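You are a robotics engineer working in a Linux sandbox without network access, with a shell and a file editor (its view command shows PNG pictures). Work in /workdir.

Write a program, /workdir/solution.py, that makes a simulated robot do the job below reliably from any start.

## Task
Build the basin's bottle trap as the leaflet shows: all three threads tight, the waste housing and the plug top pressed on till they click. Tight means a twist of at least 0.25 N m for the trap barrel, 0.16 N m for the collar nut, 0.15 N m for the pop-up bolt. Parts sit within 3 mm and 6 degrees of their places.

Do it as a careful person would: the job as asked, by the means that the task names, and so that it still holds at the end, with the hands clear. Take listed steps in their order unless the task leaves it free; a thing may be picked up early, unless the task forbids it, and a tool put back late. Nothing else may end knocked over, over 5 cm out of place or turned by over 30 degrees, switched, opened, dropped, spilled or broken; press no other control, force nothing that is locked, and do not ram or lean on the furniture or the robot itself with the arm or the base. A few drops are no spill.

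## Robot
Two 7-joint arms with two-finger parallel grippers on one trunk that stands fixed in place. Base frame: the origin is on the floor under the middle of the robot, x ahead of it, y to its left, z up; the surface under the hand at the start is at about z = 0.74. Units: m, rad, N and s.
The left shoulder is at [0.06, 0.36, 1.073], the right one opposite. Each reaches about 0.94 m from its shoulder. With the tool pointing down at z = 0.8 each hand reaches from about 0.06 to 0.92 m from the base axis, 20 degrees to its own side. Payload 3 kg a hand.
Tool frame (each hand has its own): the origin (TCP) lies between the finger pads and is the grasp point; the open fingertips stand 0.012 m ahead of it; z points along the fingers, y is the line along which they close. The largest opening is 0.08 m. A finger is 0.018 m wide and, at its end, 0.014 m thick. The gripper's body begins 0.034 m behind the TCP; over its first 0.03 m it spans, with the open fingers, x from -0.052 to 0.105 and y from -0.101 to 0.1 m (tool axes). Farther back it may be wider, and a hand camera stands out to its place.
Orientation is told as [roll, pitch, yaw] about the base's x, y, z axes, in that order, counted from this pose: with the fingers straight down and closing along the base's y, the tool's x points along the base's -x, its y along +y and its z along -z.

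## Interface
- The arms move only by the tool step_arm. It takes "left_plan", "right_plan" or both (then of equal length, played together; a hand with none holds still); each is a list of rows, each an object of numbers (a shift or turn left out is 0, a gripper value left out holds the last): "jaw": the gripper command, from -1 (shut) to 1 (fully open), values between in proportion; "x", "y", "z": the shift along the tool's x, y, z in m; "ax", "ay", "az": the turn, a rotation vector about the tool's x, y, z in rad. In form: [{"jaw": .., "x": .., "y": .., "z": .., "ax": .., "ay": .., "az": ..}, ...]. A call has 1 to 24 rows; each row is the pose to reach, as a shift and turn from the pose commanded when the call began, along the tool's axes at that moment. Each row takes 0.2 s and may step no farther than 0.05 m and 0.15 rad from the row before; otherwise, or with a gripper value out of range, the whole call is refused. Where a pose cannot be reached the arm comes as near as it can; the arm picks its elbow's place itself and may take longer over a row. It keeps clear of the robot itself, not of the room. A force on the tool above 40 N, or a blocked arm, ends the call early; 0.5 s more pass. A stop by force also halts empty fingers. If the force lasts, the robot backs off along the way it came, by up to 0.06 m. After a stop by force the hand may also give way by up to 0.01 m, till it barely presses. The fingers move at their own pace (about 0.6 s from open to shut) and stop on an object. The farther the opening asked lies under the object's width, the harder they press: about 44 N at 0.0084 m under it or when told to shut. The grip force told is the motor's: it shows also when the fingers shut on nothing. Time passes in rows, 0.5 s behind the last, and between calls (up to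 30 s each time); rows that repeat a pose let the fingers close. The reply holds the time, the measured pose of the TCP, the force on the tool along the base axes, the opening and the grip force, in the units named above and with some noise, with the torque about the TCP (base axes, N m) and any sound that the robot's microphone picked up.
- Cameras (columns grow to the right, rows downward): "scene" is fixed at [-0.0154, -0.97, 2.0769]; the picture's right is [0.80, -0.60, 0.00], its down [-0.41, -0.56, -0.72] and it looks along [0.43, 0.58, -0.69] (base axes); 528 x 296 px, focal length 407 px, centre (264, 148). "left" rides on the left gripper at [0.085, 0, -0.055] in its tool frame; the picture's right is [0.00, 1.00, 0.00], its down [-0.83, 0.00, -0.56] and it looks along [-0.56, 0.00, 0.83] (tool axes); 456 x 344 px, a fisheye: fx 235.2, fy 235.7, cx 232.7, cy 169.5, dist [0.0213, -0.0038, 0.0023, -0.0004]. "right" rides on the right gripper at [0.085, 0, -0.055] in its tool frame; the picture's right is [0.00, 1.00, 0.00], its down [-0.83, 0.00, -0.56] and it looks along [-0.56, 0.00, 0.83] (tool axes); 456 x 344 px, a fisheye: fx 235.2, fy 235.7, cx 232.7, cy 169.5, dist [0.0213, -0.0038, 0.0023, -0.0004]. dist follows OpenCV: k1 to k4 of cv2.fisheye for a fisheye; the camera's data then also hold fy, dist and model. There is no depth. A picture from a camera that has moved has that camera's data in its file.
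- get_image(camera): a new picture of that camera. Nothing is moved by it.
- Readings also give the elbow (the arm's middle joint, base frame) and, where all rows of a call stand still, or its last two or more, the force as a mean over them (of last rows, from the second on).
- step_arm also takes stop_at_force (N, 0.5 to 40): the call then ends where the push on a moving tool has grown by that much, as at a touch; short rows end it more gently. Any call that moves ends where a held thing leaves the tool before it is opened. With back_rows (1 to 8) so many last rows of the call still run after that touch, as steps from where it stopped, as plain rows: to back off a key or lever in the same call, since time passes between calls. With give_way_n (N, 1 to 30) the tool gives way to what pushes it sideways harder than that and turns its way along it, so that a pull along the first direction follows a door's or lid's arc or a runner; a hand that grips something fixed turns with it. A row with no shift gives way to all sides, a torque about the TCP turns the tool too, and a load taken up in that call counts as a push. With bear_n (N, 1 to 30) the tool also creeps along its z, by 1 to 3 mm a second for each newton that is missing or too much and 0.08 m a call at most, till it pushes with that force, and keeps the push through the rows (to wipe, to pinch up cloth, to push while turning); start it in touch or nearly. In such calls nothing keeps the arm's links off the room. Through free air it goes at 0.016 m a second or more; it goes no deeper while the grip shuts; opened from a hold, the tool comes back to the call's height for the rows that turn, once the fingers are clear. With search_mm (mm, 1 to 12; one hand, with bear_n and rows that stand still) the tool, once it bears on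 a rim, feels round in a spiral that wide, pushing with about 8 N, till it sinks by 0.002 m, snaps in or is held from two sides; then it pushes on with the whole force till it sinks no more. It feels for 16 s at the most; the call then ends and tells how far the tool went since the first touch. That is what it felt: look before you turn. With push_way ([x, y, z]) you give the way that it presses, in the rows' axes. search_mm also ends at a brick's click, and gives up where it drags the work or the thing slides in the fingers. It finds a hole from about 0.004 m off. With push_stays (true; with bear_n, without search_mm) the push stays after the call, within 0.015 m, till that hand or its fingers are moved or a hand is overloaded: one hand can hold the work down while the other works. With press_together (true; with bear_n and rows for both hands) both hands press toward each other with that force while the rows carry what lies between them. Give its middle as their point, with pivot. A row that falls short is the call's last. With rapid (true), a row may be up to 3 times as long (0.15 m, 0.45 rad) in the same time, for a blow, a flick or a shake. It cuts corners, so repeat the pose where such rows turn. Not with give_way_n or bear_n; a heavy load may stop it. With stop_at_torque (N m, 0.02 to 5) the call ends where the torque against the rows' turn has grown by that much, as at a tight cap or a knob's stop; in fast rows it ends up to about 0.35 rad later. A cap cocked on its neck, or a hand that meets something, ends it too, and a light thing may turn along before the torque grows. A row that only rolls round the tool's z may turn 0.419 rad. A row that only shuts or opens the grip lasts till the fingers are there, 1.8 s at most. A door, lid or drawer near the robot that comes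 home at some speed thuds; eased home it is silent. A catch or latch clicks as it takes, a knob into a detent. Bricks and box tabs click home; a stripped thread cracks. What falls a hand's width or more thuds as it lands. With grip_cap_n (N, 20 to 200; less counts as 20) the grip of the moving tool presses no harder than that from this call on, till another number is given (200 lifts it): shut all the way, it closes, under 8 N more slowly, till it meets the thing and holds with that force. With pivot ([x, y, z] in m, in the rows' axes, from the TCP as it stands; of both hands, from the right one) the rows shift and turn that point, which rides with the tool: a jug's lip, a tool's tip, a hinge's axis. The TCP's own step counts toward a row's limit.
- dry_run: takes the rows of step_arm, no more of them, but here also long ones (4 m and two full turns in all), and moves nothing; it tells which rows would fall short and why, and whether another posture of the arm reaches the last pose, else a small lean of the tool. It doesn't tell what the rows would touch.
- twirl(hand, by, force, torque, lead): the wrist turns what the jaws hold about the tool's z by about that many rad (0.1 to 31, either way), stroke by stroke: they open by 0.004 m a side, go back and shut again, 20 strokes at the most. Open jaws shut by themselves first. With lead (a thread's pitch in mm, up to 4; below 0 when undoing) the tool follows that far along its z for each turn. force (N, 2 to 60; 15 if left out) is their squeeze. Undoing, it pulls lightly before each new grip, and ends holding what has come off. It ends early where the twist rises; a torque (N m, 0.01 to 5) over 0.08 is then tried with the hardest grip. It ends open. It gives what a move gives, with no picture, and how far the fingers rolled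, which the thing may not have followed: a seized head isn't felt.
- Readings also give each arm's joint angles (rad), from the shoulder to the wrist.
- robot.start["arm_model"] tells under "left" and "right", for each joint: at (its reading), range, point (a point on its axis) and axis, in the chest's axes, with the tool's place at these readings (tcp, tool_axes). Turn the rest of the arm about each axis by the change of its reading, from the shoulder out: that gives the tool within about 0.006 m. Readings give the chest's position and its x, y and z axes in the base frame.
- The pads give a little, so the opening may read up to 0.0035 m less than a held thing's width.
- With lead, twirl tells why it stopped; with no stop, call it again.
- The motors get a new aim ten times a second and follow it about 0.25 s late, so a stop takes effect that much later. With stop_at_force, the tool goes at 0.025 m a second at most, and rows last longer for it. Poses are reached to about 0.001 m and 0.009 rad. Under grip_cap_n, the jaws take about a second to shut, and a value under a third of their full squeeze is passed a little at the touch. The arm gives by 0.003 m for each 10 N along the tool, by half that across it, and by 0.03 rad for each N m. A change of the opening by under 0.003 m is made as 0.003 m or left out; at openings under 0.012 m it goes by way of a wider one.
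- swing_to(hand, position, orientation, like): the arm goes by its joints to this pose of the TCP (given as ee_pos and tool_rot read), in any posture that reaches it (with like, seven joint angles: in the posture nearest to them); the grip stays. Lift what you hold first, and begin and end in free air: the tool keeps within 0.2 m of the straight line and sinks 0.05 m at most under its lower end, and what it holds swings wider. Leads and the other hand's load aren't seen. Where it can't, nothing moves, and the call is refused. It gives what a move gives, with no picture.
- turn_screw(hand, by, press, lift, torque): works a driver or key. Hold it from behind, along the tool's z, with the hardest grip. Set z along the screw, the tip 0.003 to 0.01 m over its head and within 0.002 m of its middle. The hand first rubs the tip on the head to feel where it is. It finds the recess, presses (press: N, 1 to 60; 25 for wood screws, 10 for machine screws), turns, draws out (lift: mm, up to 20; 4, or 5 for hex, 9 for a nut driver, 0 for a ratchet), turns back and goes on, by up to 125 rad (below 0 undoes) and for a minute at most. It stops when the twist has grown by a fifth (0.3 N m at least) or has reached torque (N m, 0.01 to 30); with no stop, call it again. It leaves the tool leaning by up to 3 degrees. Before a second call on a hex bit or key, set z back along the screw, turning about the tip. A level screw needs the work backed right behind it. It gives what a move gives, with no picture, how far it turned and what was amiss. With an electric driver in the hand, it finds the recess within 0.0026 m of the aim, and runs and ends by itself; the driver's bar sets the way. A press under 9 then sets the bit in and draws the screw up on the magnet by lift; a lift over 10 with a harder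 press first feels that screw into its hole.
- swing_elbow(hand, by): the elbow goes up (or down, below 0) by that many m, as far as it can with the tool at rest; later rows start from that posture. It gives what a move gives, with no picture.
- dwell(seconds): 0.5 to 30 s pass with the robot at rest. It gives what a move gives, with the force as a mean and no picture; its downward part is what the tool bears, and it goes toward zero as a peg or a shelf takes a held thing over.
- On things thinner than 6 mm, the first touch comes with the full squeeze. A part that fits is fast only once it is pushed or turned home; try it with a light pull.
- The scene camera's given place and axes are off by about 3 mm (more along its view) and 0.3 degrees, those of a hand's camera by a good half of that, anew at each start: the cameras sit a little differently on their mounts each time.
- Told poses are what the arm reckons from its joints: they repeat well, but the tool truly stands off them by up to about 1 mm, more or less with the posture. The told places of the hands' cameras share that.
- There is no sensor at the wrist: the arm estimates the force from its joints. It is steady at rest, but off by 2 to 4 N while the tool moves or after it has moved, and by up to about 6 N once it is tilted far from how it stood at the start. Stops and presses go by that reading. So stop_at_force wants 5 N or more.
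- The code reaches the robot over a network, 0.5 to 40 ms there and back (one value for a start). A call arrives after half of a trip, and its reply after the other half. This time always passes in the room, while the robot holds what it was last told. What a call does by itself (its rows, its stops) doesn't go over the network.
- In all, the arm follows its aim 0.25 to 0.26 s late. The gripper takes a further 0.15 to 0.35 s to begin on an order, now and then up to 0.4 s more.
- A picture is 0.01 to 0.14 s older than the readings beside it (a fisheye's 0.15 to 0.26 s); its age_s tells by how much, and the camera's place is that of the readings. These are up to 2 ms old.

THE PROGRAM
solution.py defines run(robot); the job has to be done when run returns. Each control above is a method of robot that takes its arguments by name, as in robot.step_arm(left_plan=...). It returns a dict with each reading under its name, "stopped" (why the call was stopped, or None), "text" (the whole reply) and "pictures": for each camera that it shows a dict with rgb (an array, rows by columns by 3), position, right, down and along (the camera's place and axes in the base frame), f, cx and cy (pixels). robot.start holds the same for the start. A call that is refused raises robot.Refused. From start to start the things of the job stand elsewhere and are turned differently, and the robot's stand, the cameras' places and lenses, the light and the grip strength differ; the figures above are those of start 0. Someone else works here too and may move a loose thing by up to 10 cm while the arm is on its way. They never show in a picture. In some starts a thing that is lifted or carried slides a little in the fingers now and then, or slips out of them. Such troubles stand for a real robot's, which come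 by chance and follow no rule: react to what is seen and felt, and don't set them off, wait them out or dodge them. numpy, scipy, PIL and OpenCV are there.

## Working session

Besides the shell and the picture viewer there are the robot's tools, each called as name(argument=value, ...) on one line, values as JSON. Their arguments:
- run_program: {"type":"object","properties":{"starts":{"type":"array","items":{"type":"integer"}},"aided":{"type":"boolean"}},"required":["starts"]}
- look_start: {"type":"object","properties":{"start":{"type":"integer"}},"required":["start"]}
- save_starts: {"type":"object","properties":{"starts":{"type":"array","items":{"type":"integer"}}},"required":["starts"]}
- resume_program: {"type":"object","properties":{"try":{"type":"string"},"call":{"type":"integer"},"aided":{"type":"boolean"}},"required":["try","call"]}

Start 0 reads:
time_s: 0.0
left_ee_pos: [0.6104, 0.3231, 1.0369]
left_tool_rot: [0.002, 0.0, 0.0]
left_contact_force: [0.0, 0.0, 0.0]
left_wrist_torque: [0.0, 0.0, 0.0]
left_width: 0.08
left_finger_force: 0.1
left_joint angles: [0.028, 0.047, 0.04, 2.103, -0.003, 0.991, 0.07]
left_elbow: [0.157, 0.354, 1.3851]
right_ee_pos: [0.6198, -0.1651, 1.003]
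right_tool_rot: [0.0, -0.002, 0.002]
right_contact_force: [0.0, 0.0, 0.0]
right_wrist_torque: [0.0, 0.0, 0.0]
right_width: 0.08
right_finger_force: 0.1
right_joint angles: [0.262, 0.201, 0.077, 1.99, -0.021, 0.949, 0.347]
right_elbow: [0.197, -0.317, 1.3661]
chest position: [-0.0, 0.0001, 1.0731]
chest axes: [[1.0, 0.0, 0.0], [0.0, 1.0, 0.0], [0.0, 0.0, 1.0]]
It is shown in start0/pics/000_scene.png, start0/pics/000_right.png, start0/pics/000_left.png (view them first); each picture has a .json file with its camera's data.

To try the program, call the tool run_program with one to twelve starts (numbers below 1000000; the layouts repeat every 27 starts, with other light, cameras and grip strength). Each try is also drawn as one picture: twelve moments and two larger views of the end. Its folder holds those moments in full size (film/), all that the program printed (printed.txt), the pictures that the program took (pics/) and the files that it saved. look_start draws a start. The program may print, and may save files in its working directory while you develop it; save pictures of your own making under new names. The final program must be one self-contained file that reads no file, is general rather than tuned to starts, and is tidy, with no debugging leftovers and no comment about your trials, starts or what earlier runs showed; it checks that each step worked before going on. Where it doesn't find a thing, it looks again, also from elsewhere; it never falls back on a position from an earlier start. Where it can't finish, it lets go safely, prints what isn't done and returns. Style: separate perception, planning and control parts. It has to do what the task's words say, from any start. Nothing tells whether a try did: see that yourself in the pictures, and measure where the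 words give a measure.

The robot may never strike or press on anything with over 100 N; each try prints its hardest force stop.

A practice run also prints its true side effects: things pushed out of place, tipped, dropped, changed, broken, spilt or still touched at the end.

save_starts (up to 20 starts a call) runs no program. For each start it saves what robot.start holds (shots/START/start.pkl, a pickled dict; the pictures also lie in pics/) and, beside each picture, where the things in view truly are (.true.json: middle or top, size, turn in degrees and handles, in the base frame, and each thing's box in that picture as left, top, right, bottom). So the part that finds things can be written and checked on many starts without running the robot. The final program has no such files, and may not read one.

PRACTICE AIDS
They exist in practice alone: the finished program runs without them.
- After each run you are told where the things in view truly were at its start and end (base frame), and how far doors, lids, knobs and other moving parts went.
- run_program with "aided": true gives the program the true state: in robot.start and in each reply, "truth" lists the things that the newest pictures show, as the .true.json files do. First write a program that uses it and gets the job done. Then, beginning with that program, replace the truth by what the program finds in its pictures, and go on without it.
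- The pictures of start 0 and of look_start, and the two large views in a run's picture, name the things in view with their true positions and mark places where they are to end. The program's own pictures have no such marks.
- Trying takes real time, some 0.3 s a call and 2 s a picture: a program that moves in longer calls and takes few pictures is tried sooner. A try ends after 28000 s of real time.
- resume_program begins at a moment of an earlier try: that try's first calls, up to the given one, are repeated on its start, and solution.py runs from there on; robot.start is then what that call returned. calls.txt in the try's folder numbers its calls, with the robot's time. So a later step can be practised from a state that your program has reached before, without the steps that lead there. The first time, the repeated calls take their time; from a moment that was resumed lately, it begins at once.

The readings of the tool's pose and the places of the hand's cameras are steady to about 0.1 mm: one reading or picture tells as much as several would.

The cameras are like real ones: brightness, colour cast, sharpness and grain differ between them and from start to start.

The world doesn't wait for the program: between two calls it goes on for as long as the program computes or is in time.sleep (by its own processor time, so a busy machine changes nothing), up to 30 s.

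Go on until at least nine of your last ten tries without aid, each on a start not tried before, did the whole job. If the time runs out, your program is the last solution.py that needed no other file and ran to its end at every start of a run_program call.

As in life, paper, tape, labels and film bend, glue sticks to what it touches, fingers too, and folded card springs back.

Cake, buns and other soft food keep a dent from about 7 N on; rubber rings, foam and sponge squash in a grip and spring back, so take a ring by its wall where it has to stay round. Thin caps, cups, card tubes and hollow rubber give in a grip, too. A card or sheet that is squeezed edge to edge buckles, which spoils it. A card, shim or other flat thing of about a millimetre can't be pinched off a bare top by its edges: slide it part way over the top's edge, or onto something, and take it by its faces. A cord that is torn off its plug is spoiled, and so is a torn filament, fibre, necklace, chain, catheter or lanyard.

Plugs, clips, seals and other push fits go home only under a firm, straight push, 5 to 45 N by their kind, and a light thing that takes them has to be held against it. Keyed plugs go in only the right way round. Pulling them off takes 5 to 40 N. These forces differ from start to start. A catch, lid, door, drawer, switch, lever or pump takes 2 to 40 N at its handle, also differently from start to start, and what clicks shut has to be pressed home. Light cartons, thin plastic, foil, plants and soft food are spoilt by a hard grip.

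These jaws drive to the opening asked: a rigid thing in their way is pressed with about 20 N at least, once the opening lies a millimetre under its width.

```bash
cd /workdir; ls -laR . | head -50; cat start0/pics/*.json; nproc; free -g; python3 -V; pip list 2>/dev/null
```

```text
.:
total 16
drwxr-xr-x  4 agent agent 4096 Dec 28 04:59 .
drwxr-xr-x 22 root  root  4096 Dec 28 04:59 ..
drwxr-xr-x  2 agent agent 4096 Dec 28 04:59 pics
drwxr-xr-x  3 agent agent 4096 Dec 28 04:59 start0

./pics:
total 8
drwxr-xr-x 2 agent agent 4096 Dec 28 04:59 .
drwxr-xr-x 4 agent agent 4096 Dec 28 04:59 ..

./start0:
total 12
drwxr-xr-x 3 agent agent 4096 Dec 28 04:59 .
drwxr-xr-x 4 agent agent 4096 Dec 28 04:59 ..
drwxr-xr-x 2 agent agent 4096 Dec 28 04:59 pics

./start0/pics:
total 792
drwxr-xr-x 2 agent agent   4096 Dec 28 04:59 .
drwxr-xr-x 3 agent agent   4096 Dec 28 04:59 ..
-rw-r--r-- 1 agent agent    271 Jan  1  1970 000_left.json
-rw-r--r-- 1 agent agent 256880 Jan  1  1970 000_left.png
-rw-r--r-- 1 agent agent    273 Jan  1  1970 000_right.json
-rw-r--r-- 1 agent agent 246240 Jan  1  1970 000_right.png
-rw-r--r-- 1 agent agent    193 Jan  1  1970 000_scene.json
-rw-r--r-- 1 agent agent 279386 Jan  1  1970 000_scene.png
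{"position": [0.525, 0.323, 1.0914], "right": [-0.0003, 1.0, 0.0008], "down": [0.8269, -0.0002, 0.5623], "along": [0.5623, 0.0008, -0.8269], "f": 235.2, "cx": 232.7, "cy": 169.5, "fy": 235.7, "dist": [0.0213, -0.0038, 0.0023, -0.0004], "model": "fisheye", "age_s": 0.186}{"position": [0.5343, -0.1665, 1.0582], "right": [-0.0024, 1.0, -0.001], "down": [0.8263, 0.0025, 0.5632], "along": [0.5632, 0.0006, -0.8263], "f": 235.2, "cx": 232.7, "cy": 169.5, "fy": 235.7, "dist": [0.0213, -0.0038, 0.0023, -0.0004], "model": "fisheye", "age_s": 0.239}{"position": [-0.0154, -0.97, 2.0769], "right": [0.8033, -0.5956, 0.0], "down": [-0.4121, -0.5558, -0.722], "along": [0.43, 0.58, -0.6919], "f": 406.6, "cx": 264.0, "cy": 148.0, "age_s": 0.098}2
               total        used        free      shared  buff/cache   available
Mem:               3           0           3           0           0           3
Swap:              0           0           0
Python 3.13.15
```

View /workdir/start0/pics/000_scene.png

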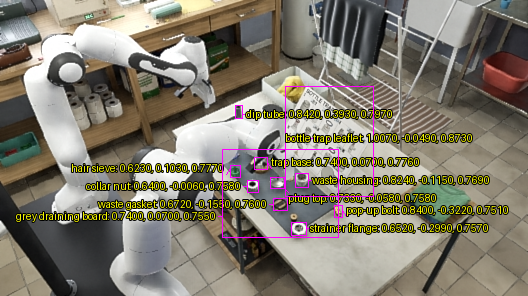

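View /workdir/start0/pics/000_right.png

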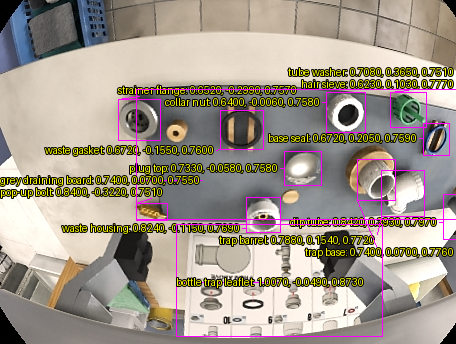

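View /workdir/start0/pics/000_left.png

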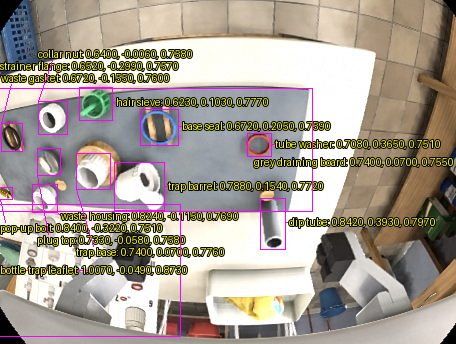

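save_starts(starts=[0,1,2,3,4,5,6,7,8,9,10,11,12,13,14,15,16,17,18,19])

```text
shots/0: start.pkl, pics/000_scene.true.json, pics/000_right.true.json, pics/000_left.true.json
shots/1: start.pkl, pics/000_scene.true.json, pics/000_right.true.json, pics/000_left.true.json
shots/2: start.pkl, pics/000_scene.true.json, pics/000_right.true.json, pics/000_left.true.json
shots/3: start.pkl, pics/000_scene.true.json, pics/000_right.true.json, pics/000_left.true.json
shots/4: start.pkl, pics/000_scene.true.json, pics/000_right.true.json, pics/000_left.true.json
shots/5: start.pkl, pics/000_scene.true.json, pics/000_right.true.json, pics/000_left.true.json
shots/6: start.pkl, pics/000_scene.true.json, pics/000_right.true.json, pics/000_left.true.json
shots/7: start.pkl, pics/000_scene.true.json, pics/000_right.true.json, pics/000_left.true.json
shots/8: start.pkl, pics/000_scene.true.json, pics/000_right.true.json, pics/000_left.true.json
shots/9: start.pkl, pics/000_scene.true.json, pics/000_right.true.json, pics/000_left.true.json
shots/10: start.pkl, pics/000_scene.true.json, pics/000_right.true.json, pics/000_left.true.json
shots/11: start.pkl, pics/000_scene.true.json, pics/000_right.true.json, pics/000_left.true.json
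shots/12: start.pkl, pics/000_scene.true.json, pics/000_right.true.json, pics/000_left.true.json
shots/13: start.pkl, pics/000_scene.true.json, pics/000_right.true.json, pics/000_left.true.json
shots/14: start.pkl, pics/000_scene.true.json, pics/000_right.true.json, pics/000_left.true.json
shots/15: start.pkl, pics/000_scene.true.json, pics/000_right.true.json, pics/000_left.true.json
shots/16: start.pkl, pics/000_scene.true.json, pics/000_right.true.json, pics/000_left.true.json
shots/17: start.pkl, pics/000_scene.true.json, pics/000_right.true.json, pics/000_left.true.json
shots/18: start.pkl, pics/000_scene.true.json, pics/000_right.true.json, pics/000_left.true.json
shots/19: start.pkl, pics/000_scene.true.json, pics/000_right.true.json, pics/000_left.true.json
```

look_start(start=1)

```text
time_s: 0.0
left_ee_pos: [0.485, 0.2161, 1.0478]
left_tool_rot: [0.0, 0.0, 0.0]
left_contact_force: [0.0, 0.0, 0.0]
left_wrist_torque: [0.0, 0.0, 0.0]
left_width: 0.0799
left_finger_force: 0.1
left_joint angles: [0.175, -0.272, 0.147, 2.428, 0.047, 0.983, 0.29]
left_elbow: [0.0521, 0.349, 1.399]
right_ee_pos: [0.5954, -0.273, 1.0066]
right_tool_rot: [0.0, 0.0, 0.0]
right_contact_force: [0.0, 0.0, 0.0]
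right_wrist_torque: [0.0, 0.0, 0.0]
right_width: 0.0799
right_finger_force: 0.0
right_joint angles: [0.093, 0.058, 0.07, 2.173, -0.005, 0.911, 0.164]
right_elbow: [0.1599, -0.345, 1.3839]
chest position: [-0.0001, 0.0002, 1.0729]
chest axes: [[1.0, 0.0, 0.0], [0.0, 1.0, 0.0], [0.0, 0.0, 1.0]]
pictures: runs/002_start1/pics/000_scene.png, runs/002_start1/pics/000_right.png, runs/002_start1/pics/000_left.png
```

```bash
cd /workdir; ls -R shots/0 runs; cat shots/0/pics/000_scene.true.json; echo; python3 -c "
import pickle
d=pickle.load(open('shots/0/start.pkl','rb'))
for k,v in d.items():
    if k=='pictures':
        for c,p in v.items(): print(c,{a:(b if a!='rgb' else b.shape) for a,b in p.items()})
    else: print(k,repr(v))
"; python3 -c "
import numpy,scipy,PIL,cv2
print(numpy.__version__,scipy.__version__,PIL.__version__,cv2.__version__)
import importlib
for m in ['torch','sklearn','matplotlib','skimage','numba','mujoco','jax']:
    print(m, importlib.util.find_spec(m) is not None)
"; which gcc g++ cc
```

```text
runs:
002_start1

runs/002_start1:
pics

runs/002_start1/pics:
000_left.json
000_left.png
000_right.json
000_right.png
000_scene.json
000_scene.png

shots/0:
pics
start.pkl

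shots/0/pics:
000_left.json
000_left.png
000_left.true.json
000_right.json
000_right.png
000_right.true.json
000_scene.json
000_scene.png
000_scene.true.json
{"time_s": 0.0, "things": [{"name": "hair sieve", "centre": [0.623, 0.103, 0.777], "size": [0.042, 0.042, 0.058], "yaw": -169.0, "tilt": 0, "foot_top_z": [0.748, 0.806], "box": [230, 165, 240, 177]}, {"name": "base seal", "centre": [0.672, 0.205, 0.759], "size": [0.058, 0.058, 0.005], "yaw": -90.0, "tilt": 0, "foot_top_z": [0.757, 0.762]}, {"name": "dip tube", "centre": [0.842, 0.393, 0.797], "size": [0.032, 0.032, 0.098], "yaw": -134.0, "tilt": 0, "foot_top_z": [0.748, 0.846], "box": [235, 105, 242, 118]}, {"name": "tube washer", "centre": [0.708, 0.365, 0.751], "size": [0.039, 0.039, 0.007], "yaw": 75.0, "tilt": 0, "foot_top_z": [0.748, 0.755]}, {"name": "waste gasket", "centre": [0.672, -0.155, 0.76], "size": [0.058, 0.058, 0.006], "yaw": -90.0, "tilt": 0, "foot_top_z": [0.757, 0.763], "box": [273, 198, 287, 210]}, {"name": "strainer flange", "centre": [0.652, -0.299, 0.757], "size": [0.059, 0.059, 0.019], "yaw": 88.0, "tilt": 0, "foot_top_z": [0.748, 0.767], "box": [291, 222, 306, 235]}, {"name": "trap barrel", "centre": [0.788, 0.154, 0.772], "size": [0.093, 0.058, 0.072], "yaw": 26.0, "tilt": 93, "foot_top_z": [0.733, 0.811]}, {"name": "collar nut", "centre": [0.64, -0.006, 0.758], "size": [0.05, 0.05, 0.021], "yaw": -40.0, "tilt": 0, "foot_top_z": [0.748, 0.769], "box": [247, 180, 258, 192]}, {"name": "waste housing", "centre": [0.824, -0.115, 0.769], "size": [0.056, 0.056, 0.042], "yaw": -34.0, "tilt": 0, "foot_top_z": [0.748, 0.79], "box": [295, 173, 308, 187]}, {"name": "pop-up bolt", "centre": [0.84, -0.322, 0.751], "size": [0.022, 0.022, 0.06], "yaw": 157.0, "tilt": 91, "foot_top_z": [0.735, 0.767], "box":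 [334, 205, 342, 217]}, {"name": "plug top", "centre": [0.733, -0.058, 0.758], "size": [0.058, 0.058, 0.021], "yaw": -174.0, "tilt": 0, "foot_top_z": [0.748, 0.769], "box": [270, 177, 284, 188]}, {"name": "trap base", "centre": [0.74, 0.07, 0.776], "size": [0.056, 0.056, 0.056], "yaw": -90.0, "tilt": 0, "foot_top_z": [0.748, 0.804], "box": [254, 157, 267, 169]}, {"name": "grey draining board", "centre": [0.74, 0.07, 0.755], "size": [0.74, 0.255, 0.03], "yaw": -90.0, "tilt": 0, "foot_top_z": [0.74, 0.77], "box": [222, 149, 338, 237]}, {"name": "bottle trap leaflet", "centre": [1.007, -0.049, 0.873], "size": [0.42, 0.193, 0.265], "yaw": -93.0, "tilt": 0, "foot_top_z": [0.74, 1.005], "box": [285, 86, 373, 196]}]}
stopped None
text 'time_s: 0.0\nleft_ee_pos: [0.6104, 0.3231, 1.0369]\nleft_tool_rot: [0.002, 0.0, 0.0]\nleft_contact_force: [0.0, 0.0, 0.0]\nleft_wrist_torque: [0.0, 0.0, 0.0]\nleft_width: 0.08\nleft_finger_force: 0.1\nleft_joint angles: [0.028, 0.047, 0.04, 2.103, -0.003, 0.991, 0.07]\nleft_elbow: [0.157, 0.354, 1.3851]\nright_ee_pos: [0.6198, -0.1651, 1.003]\nright_tool_rot: [0.0, -0.002, 0.002]\nright_contact_force: [0.0, 0.0, 0.0]\nright_wrist_torque: [0.0, 0.0, 0.0]\nright_width: 0.08\nright_finger_force: 0.1\nright_joint angles: [0.262, 0.201, 0.077, 1.99, -0.021, 0.949, 0.347]\nright_elbow: [0.197, -0.317, 1.3661]\nchest position: [-0.0, 0.0001, 1.0731]\nchest axes: [[1.0, 0.0, 0.0], [0.0, 1.0, 0.0], [0.0, 0.0, 1.0]]'
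time_s 0.0
left_ee_pos [0.6104, 0.3231, 1.0369]
left_tool_rot [0.002, 0.0, 0.0]
left_contact_force [0.0, 0.0, 0.0]
left_wrist_torque [0.0, 0.0, 0.0]
left_width 0.08
left_finger_force 0.1
left_joint angles [0.028, 0.047, 0.04, 2.103, -0.003, 0.991, 0.07]
left_elbow [0.157, 0.354, 1.3851]
right_ee_pos [0.6198, -0.1651, 1.003]
right_tool_rot [0.0, -0.002, 0.002]
right_contact_force [0.0, 0.0, 0.0]
right_wrist_torque [0.0, 0.0, 0.0]
right_width 0.08
right_finger_force 0.1
right_joint angles [0.262, 0.201, 0.077, 1.99, -0.021, 0.949, 0.347]
right_elbow [0.197, -0.317, 1.3661]
chest position [-0.0, 0.0001, 1.0731]
chest axes [[1.0, 0.0, 0.0], [0.0, 1.0, 0.0], [0.0, 0.0, 1.0]]
scene {'position': array([-0.0154, -0.97  ,  2.0769]), 'right': array([ 0.8033, -0.5956,  0.    ]), 'down': array([-0.4121, -0.5558, -0.722 ]), 'along': array([ 0.43  ,  0.58  , -0.6919]), 'f': 406.6, 'cx': 264.0, 'cy': 148.0, 'age_s': 0.098, 'rgb': (296, 528, 3)}
right {'position': array([ 0.5343, -0.1665,  1.0582]), 'right': array([-0.0024,  1.    , -0.001 ]), 'down': array([0.8263, 0.0025, 0.5632]), 'along': array([ 5.632e-01,  6.000e-04, -8.263e-01]), 'f': 235.2, 'cx': 232.7, 'cy': 169.5, 'fy': 235.7, 'dist': array([ 0.0213, -0.0038,  0.0023, -0.0004]), 'model': 'fisheye', 'age_s': 0.239, 'rgb': (344, 456, 3)}
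left {'position': array([0.525 , 0.323 , 1.0914]), 'right': array([-3.e-04,  1.e+00,  8.e-04]), 'down': array([ 8.269e-01, -2.000e-04,  5.623e-01]), 'along': array([ 5.623e-01,  8.000e-04, -8.269e-01]), 'f': 235.2, 'cx': 232.7, 'cy': 169.5, 'fy': 235.7, 'dist': array([ 0.0213, -0.0038,  0.0023, -0.0004]), 'model': 'fisheye', 'age_s': 0.186, 'rgb': (344, 456, 3)}
arm_model {'left': {'at': [0.02775, 0.0466, 0.03979, 2.10312, -0.00349, 0.9917, 0.06964], 'range': [[-2.86234, 2.86234], [-1.72788, 1.72788], [-2.86234, 2.86234], [0.10472, 3.03687], [-2.86234, 2.86234], [-0.57596, 3.12414], [-3.64774, 2.07694]], 'point': [[0.06, 0.36, 0.0], [0.06, 0.36, 0.0], [0.0747, 0.3596, 0.3157], [0.1569, 0.354, 0.3118], [0.5226, 0.3291, 0.1708], [0.5226, 0.3291, 0.1708], [0.6105, 0.3231, 0.0638]], 'axis': [[0.0, 0.0, -1.0], [0.0277, 0.9996, 0.0], [-0.0465, 0.0013, -0.9989], [0.0673, 0.9977, -0.0018], [-0.8351, 0.0574, 0.5471], [0.0693, 0.9976, 0.0011], [-0.0003, -0.0011, 1.0]], 'slides': [False, False, False, False, False, False, False], 'tcp': [0.6105, 0.3232, -0.0362], 'tool_axes': [[-1.0, -0.0004, -0.0003], [-0.0004, 1.0, 0.0011], [0.0003, 0.0011, -1.0]]}, 'right': {'at': [0.26197, 0.20141, 0.07679, 1.9902, -0.02025, 0.94946, 0.34697], 'range': [[-2.86234, 2.86234], [-1.72788, 1.72788], [-2.86234, 2.86234], [0.10472, 3.03687], [-2.86234, 2.86234], [-0.57596, 3.12414], [-3.64774, 2.07694]], 'point': [[0.06, -0.36, 0.0], [0.06, -0.36, 0.0], [0.1211, -0.3436, 0.3096], [0.1973, -0.3166, 0.2931], [0.5366, -0.1951, 0.1371], [0.5366, -0.1951, 0.1371], [0.6194, -0.1651, 0.0302]], 'axis': [[0.0, 0.0, 1.0], [-0.259, 0.9659, 0.0], [0.1933, 0.0518, 0.9798], [-0.3309, 0.9435, 0.0154], [0.7649, 0.2777, -0.5812], [-0.342, 0.9397, -0.0011], [0.0014, -0.0007, -1.0]], 'slides': [False, False, False, False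, False, False, False], 'tcp': [0.6196, -0.1651, -0.0698], 'tool_axes': [[-1.0, -0.0021, -0.0014], [-0.0021, 1.0, -0.0007], [0.0014, -0.0007, -1.0]]}}
2.3.5 1.16.1 12.3.0 4.12.0
torch False
sklearn False
matplotlib False
skimage False
numba False
mujoco True
jax Falsewhich: no gcc in (/usr/local/sbin:/usr/local/bin:/usr/sbin:/usr/bin:/sbin:/bin)
which: no g++ in (/usr/local/sbin:/usr/local/bin:/usr/sbin:/usr/bin:/sbin:/bin)
which: no cc in (/usr/local/sbin:/usr/local/bin:/usr/sbin:/usr/bin:/sbin:/bin)
```

View /workdir/runs/002_start1/pics/000_scene.png

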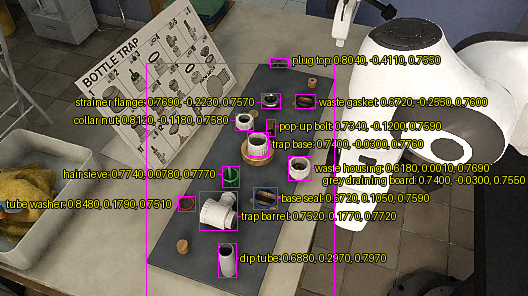

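```bash
cd /workdir; mkdir -p tmp; python3 -c "
import pickle,cv2,numpy as np
ims=[]
for s in range(20):
    d=pickle.load(open(f'shots/{s}/start.pkl','rb'))
    ims.append(d['pictures']['scene']['rgb'])
    p=d['pictures']['scene']
    print(s,p['rgb'].shape,p['position'],p['f'],d['left_ee_pos'],d['right_ee_pos'],d['chest position'], d['pictures']['left']['f'],d['pictures']['left']['rgb'].shape)
rows=[np.hstack([cv2.resize(i,(528,296)) for i in ims[i*4:i*4+4]]) for i in range(5)]
cv2.imwrite('tmp/a.png',np.vstack(rows)[:,:,::-1])
d=pickle.load(open('shots/0/start.pkl','rb'))
cv2.imwrite('tmp/b.png',cv2.resize(d['pictures']['right']['rgb'],None,fx=3,fy=3,interpolation=cv2.INTER_CUBIC)[::-1,::-1,::-1])
cv2.imwrite('tmp/c.png',cv2.resize(d['pictures']['left']['rgb'],None,fx=3,fy=3,interpolation=cv2.INTER_CUBIC)[::-1,::-1,::-1])
"
```

```text
0 (296, 528, 3) [-0.0154 -0.97    2.0769] 406.6 [0.6104, 0.3231, 1.0369] [0.6198, -0.1651, 1.003] [-0.0, 0.0001, 1.0731] 235.2 (344, 456, 3)
1 (296, 528, 3) [0.5098 0.5872 1.55  ] 388.5 [0.485, 0.2161, 1.0478] [0.5954, -0.273, 1.0066] [-0.0001, 0.0002, 1.0729] 235.2 (344, 456, 3)
2 (296, 528, 3) [ 0.3732 -1.06    1.5851] 406.6 [0.5391, 0.1713, 1.0151] [0.5596, -0.2687, 1.0772] [0.0001, -0.0002, 1.0731] 235.2 (344, 456, 3)
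3 (296, 528, 3) [ 0.5309 -0.5714  1.552 ] 279.0 [0.4685, 0.2174, 1.0986] [0.5577, -0.2015, 1.0957] [-0.0, 0.0002, 1.0731] 235.2 (344, 456, 3)
4 (296, 528, 3) [ 0.4376 -0.7515  1.3691] 331.3 [0.5608, 0.2181, 1.0621] [0.5378, -0.1936, 1.0407] [0.0001, -0.0, 1.073] 235.2 (344, 456, 3)
5 (296, 528, 3) [ 0.4862 -0.7203  1.4037] 357.9 [0.6216, 0.2681, 1.038] [0.4609, -0.2574, 1.0208] [0.0001, 0.0001, 1.073] 235.2 (344, 456, 3)
6 (296, 528, 3) [0.0826 0.5181 1.3732] 406.6 [0.6291, 0.1981, 1.0582] [0.529, -0.2883, 1.0169] [-0.0, 0.0001, 1.0731] 235.2 (344, 456, 3)
7 (296, 528, 3) [0.5379 0.6643 1.556 ] 337.9 [0.5716, 0.2152, 1.052] [0.5539, -0.2336, 1.0873] [0.0001, -0.0001, 1.0731] 235.2 (344, 456, 3)
8 (296, 528, 3) [ 0.5548 -0.762   1.4022] 297.8 [0.5197, 0.2426, 1.0569] [0.563, -0.2086, 1.0821] [0.0001, -0.0, 1.0729] 235.2 (344, 456, 3)
9 (296, 528, 3) [ 0.1083 -1.0315  1.5629] 406.6 [0.4872, 0.1998, 1.0804] [0.6148, -0.2773, 1.1071] [0.0, -0.0001, 1.073] 235.2 (344, 456, 3)
10 (296, 528, 3) [ 0.5652 -0.7523  1.5438] 325.0 [0.5062, 0.1659, 1.084] [0.5914, -0.2792, 1.1096] [-0.0001, -0.0, 1.0731] 235.2 (344, 456, 3)
11 (296, 528, 3) [ 0.4811 -0.2092  1.7789] 391.5 [0.6144, 0.2118, 1.0405] [0.5552, -0.2724, 1.075] [0.0001, 0.0001, 1.0731] 235.2 (344, 456, 3)
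12 (296, 528, 3) [0.4553 0.1236 1.7762] 406.6 [0.4989, 0.2396, 1.0788] [0.6578, -0.1514, 1.0673] [-0.0001, 0.0, 1.0731] 235.2 (344, 456, 3)
13 (296, 528, 3) [ 0.4808 -0.3408  1.7288] 335.4 [0.556, 0.1511, 1.0816] [0.5273, -0.2775, 1.0061] [0.0002, -0.0001, 1.0728] 235.2 (344, 456, 3)
14 (296, 528, 3) [ 0.3816 -0.951   1.6161] 406.6 [0.6213, 0.2728, 1.0865] [0.5762, -0.15, 1.0605] [-0.0, 0.0001, 1.073] 235.2 (344, 456, 3)
15 (296, 528, 3) [0.248  0.7861 2.0905] 406.6 [0.3829, 0.6282, 1.014] [0.5697, -0.2647, 1.0449] [0.0, 0.0, 1.0732] 235.2 (344, 456, 3)
16 (296, 528, 3) [0.0218 1.2431 1.7806] 406.6 [0.4991, 0.2042, 1.0755] [0.6281, -0.275, 1.0389] [0.0, -0.0001, 1.073] 235.2 (344, 456, 3)
17 (296, 528, 3) [ 0.6511 -0.5896  1.653 ] 263.5 [0.5068, 0.2692, 1.0055] [0.4821, -0.2226, 1.0498] [0.0, 0.0001, 1.0729] 235.2 (344, 456, 3)
18 (296, 528, 3) [-0.2528 -1.0399  1.8236] 406.6 [0.6497, 0.1823, 1.059] [0.5315, -0.272, 1.0935] [-0.0, 0.0, 1.0731] 235.2 (344, 456, 3)
19 (296, 528, 3) [ 0.4999 -0.7     1.4235] 351.7 [0.5993, 0.3116, 1.0401] [0.4823, -0.2011, 1.0102] [-0.0, 0.0001, 1.073] 235.2 (344, 456, 3)
```

View /workdir/tmp/a.png

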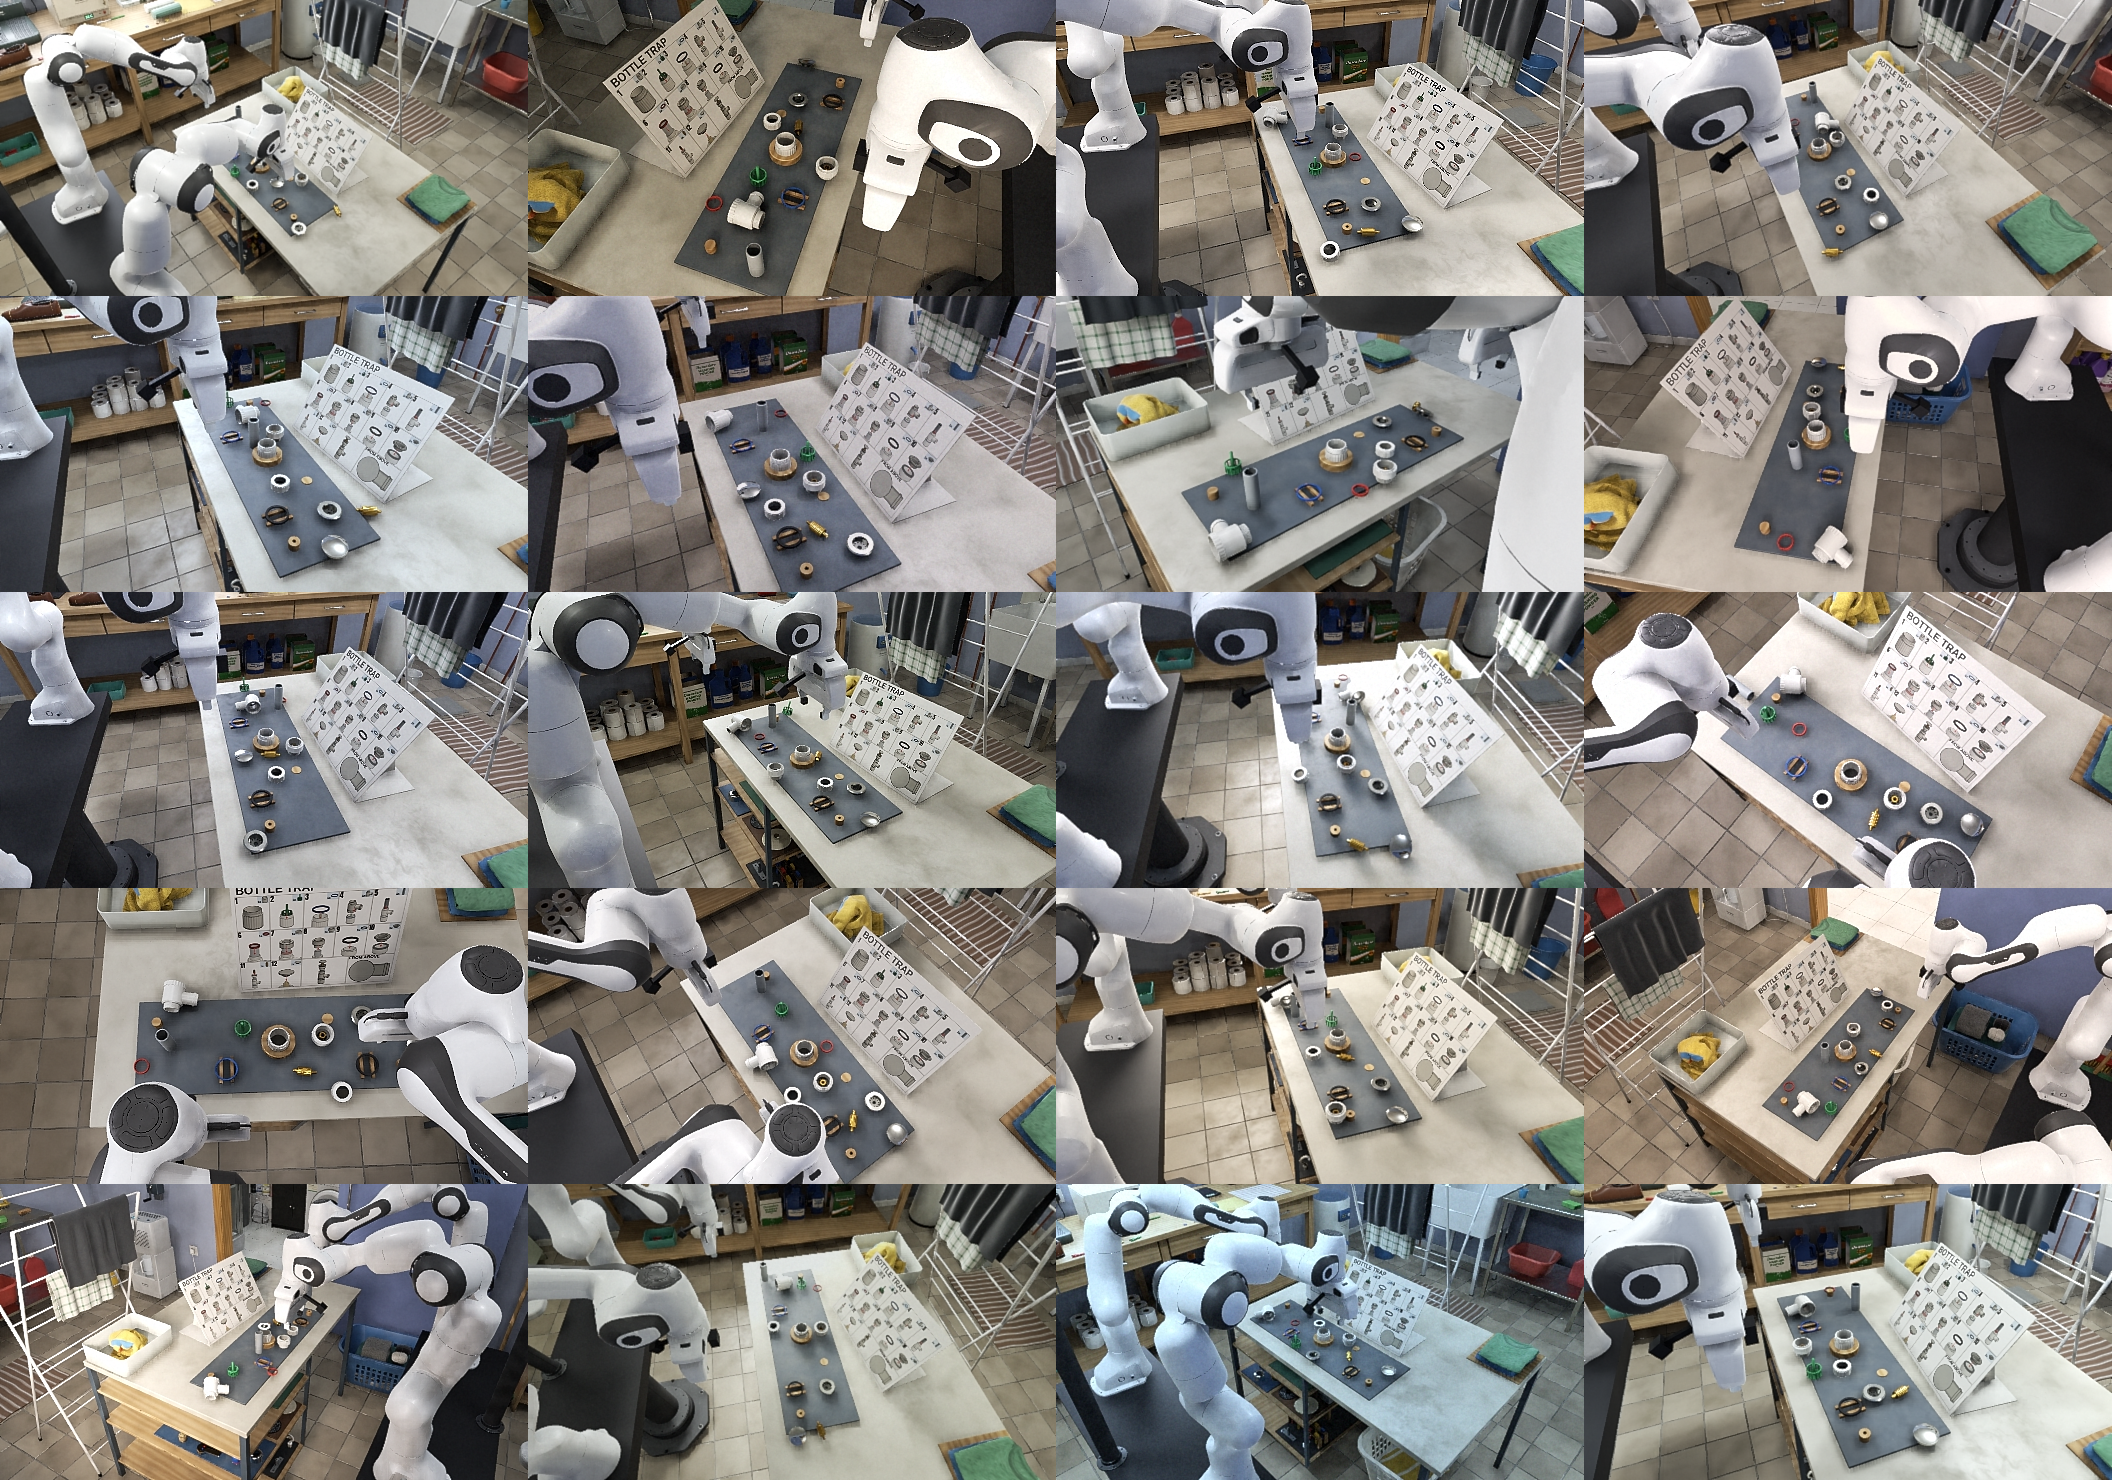

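View /workdir/tmp/b.png

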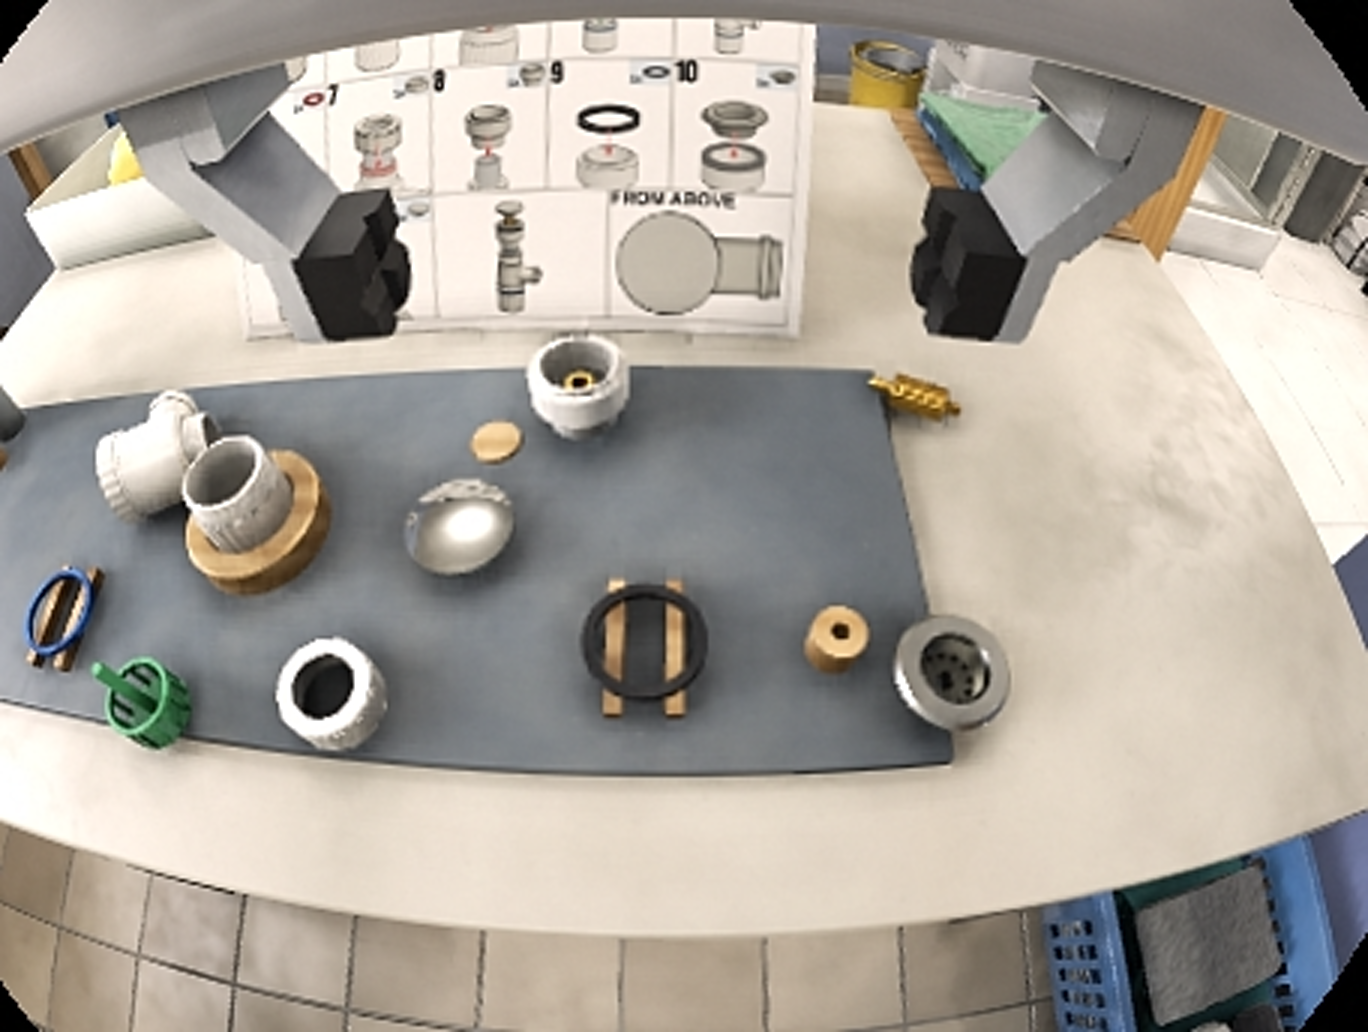

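View /workdir/tmp/c.png

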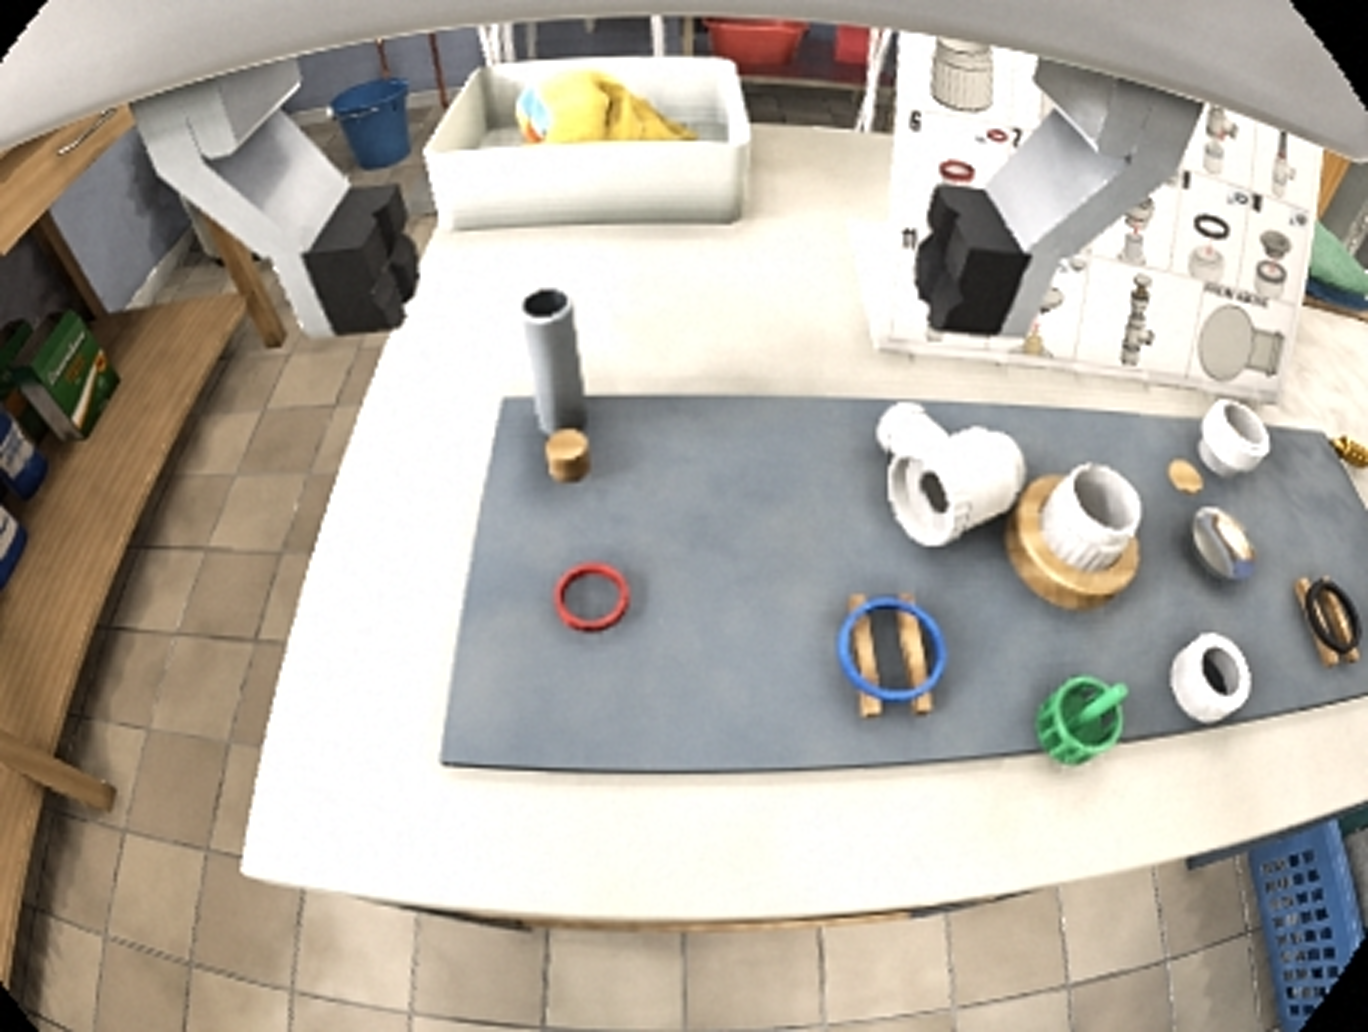

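save_starts(starts=[20,21,22,23,24,25,26,27,28,54])

```text
shots/20: start.pkl, pics/000_scene.true.json, pics/000_right.true.json, pics/000_left.true.json
shots/21: start.pkl, pics/000_scene.true.json, pics/000_right.true.json, pics/000_left.true.json
shots/22: start.pkl, pics/000_scene.true.json, pics/000_right.true.json, pics/000_left.true.json
shots/23: start.pkl, pics/000_scene.true.json, pics/000_right.true.json, pics/000_left.true.json
shots/24: start.pkl, pics/000_scene.true.json, pics/000_right.true.json, pics/000_left.true.json
shots/25: start.pkl, pics/000_scene.true.json, pics/000_right.true.json, pics/000_left.true.json
shots/26: start.pkl, pics/000_scene.true.json, pics/000_right.true.json, pics/000_left.true.json
shots/27: start.pkl, pics/000_scene.true.json, pics/000_right.true.json, pics/000_left.true.json
shots/28: start.pkl, pics/000_scene.true.json, pics/000_right.true.json, pics/000_left.true.json
shots/54: start.pkl, pics/000_scene.true.json, pics/000_right.true.json, pics/000_left.true.json
```

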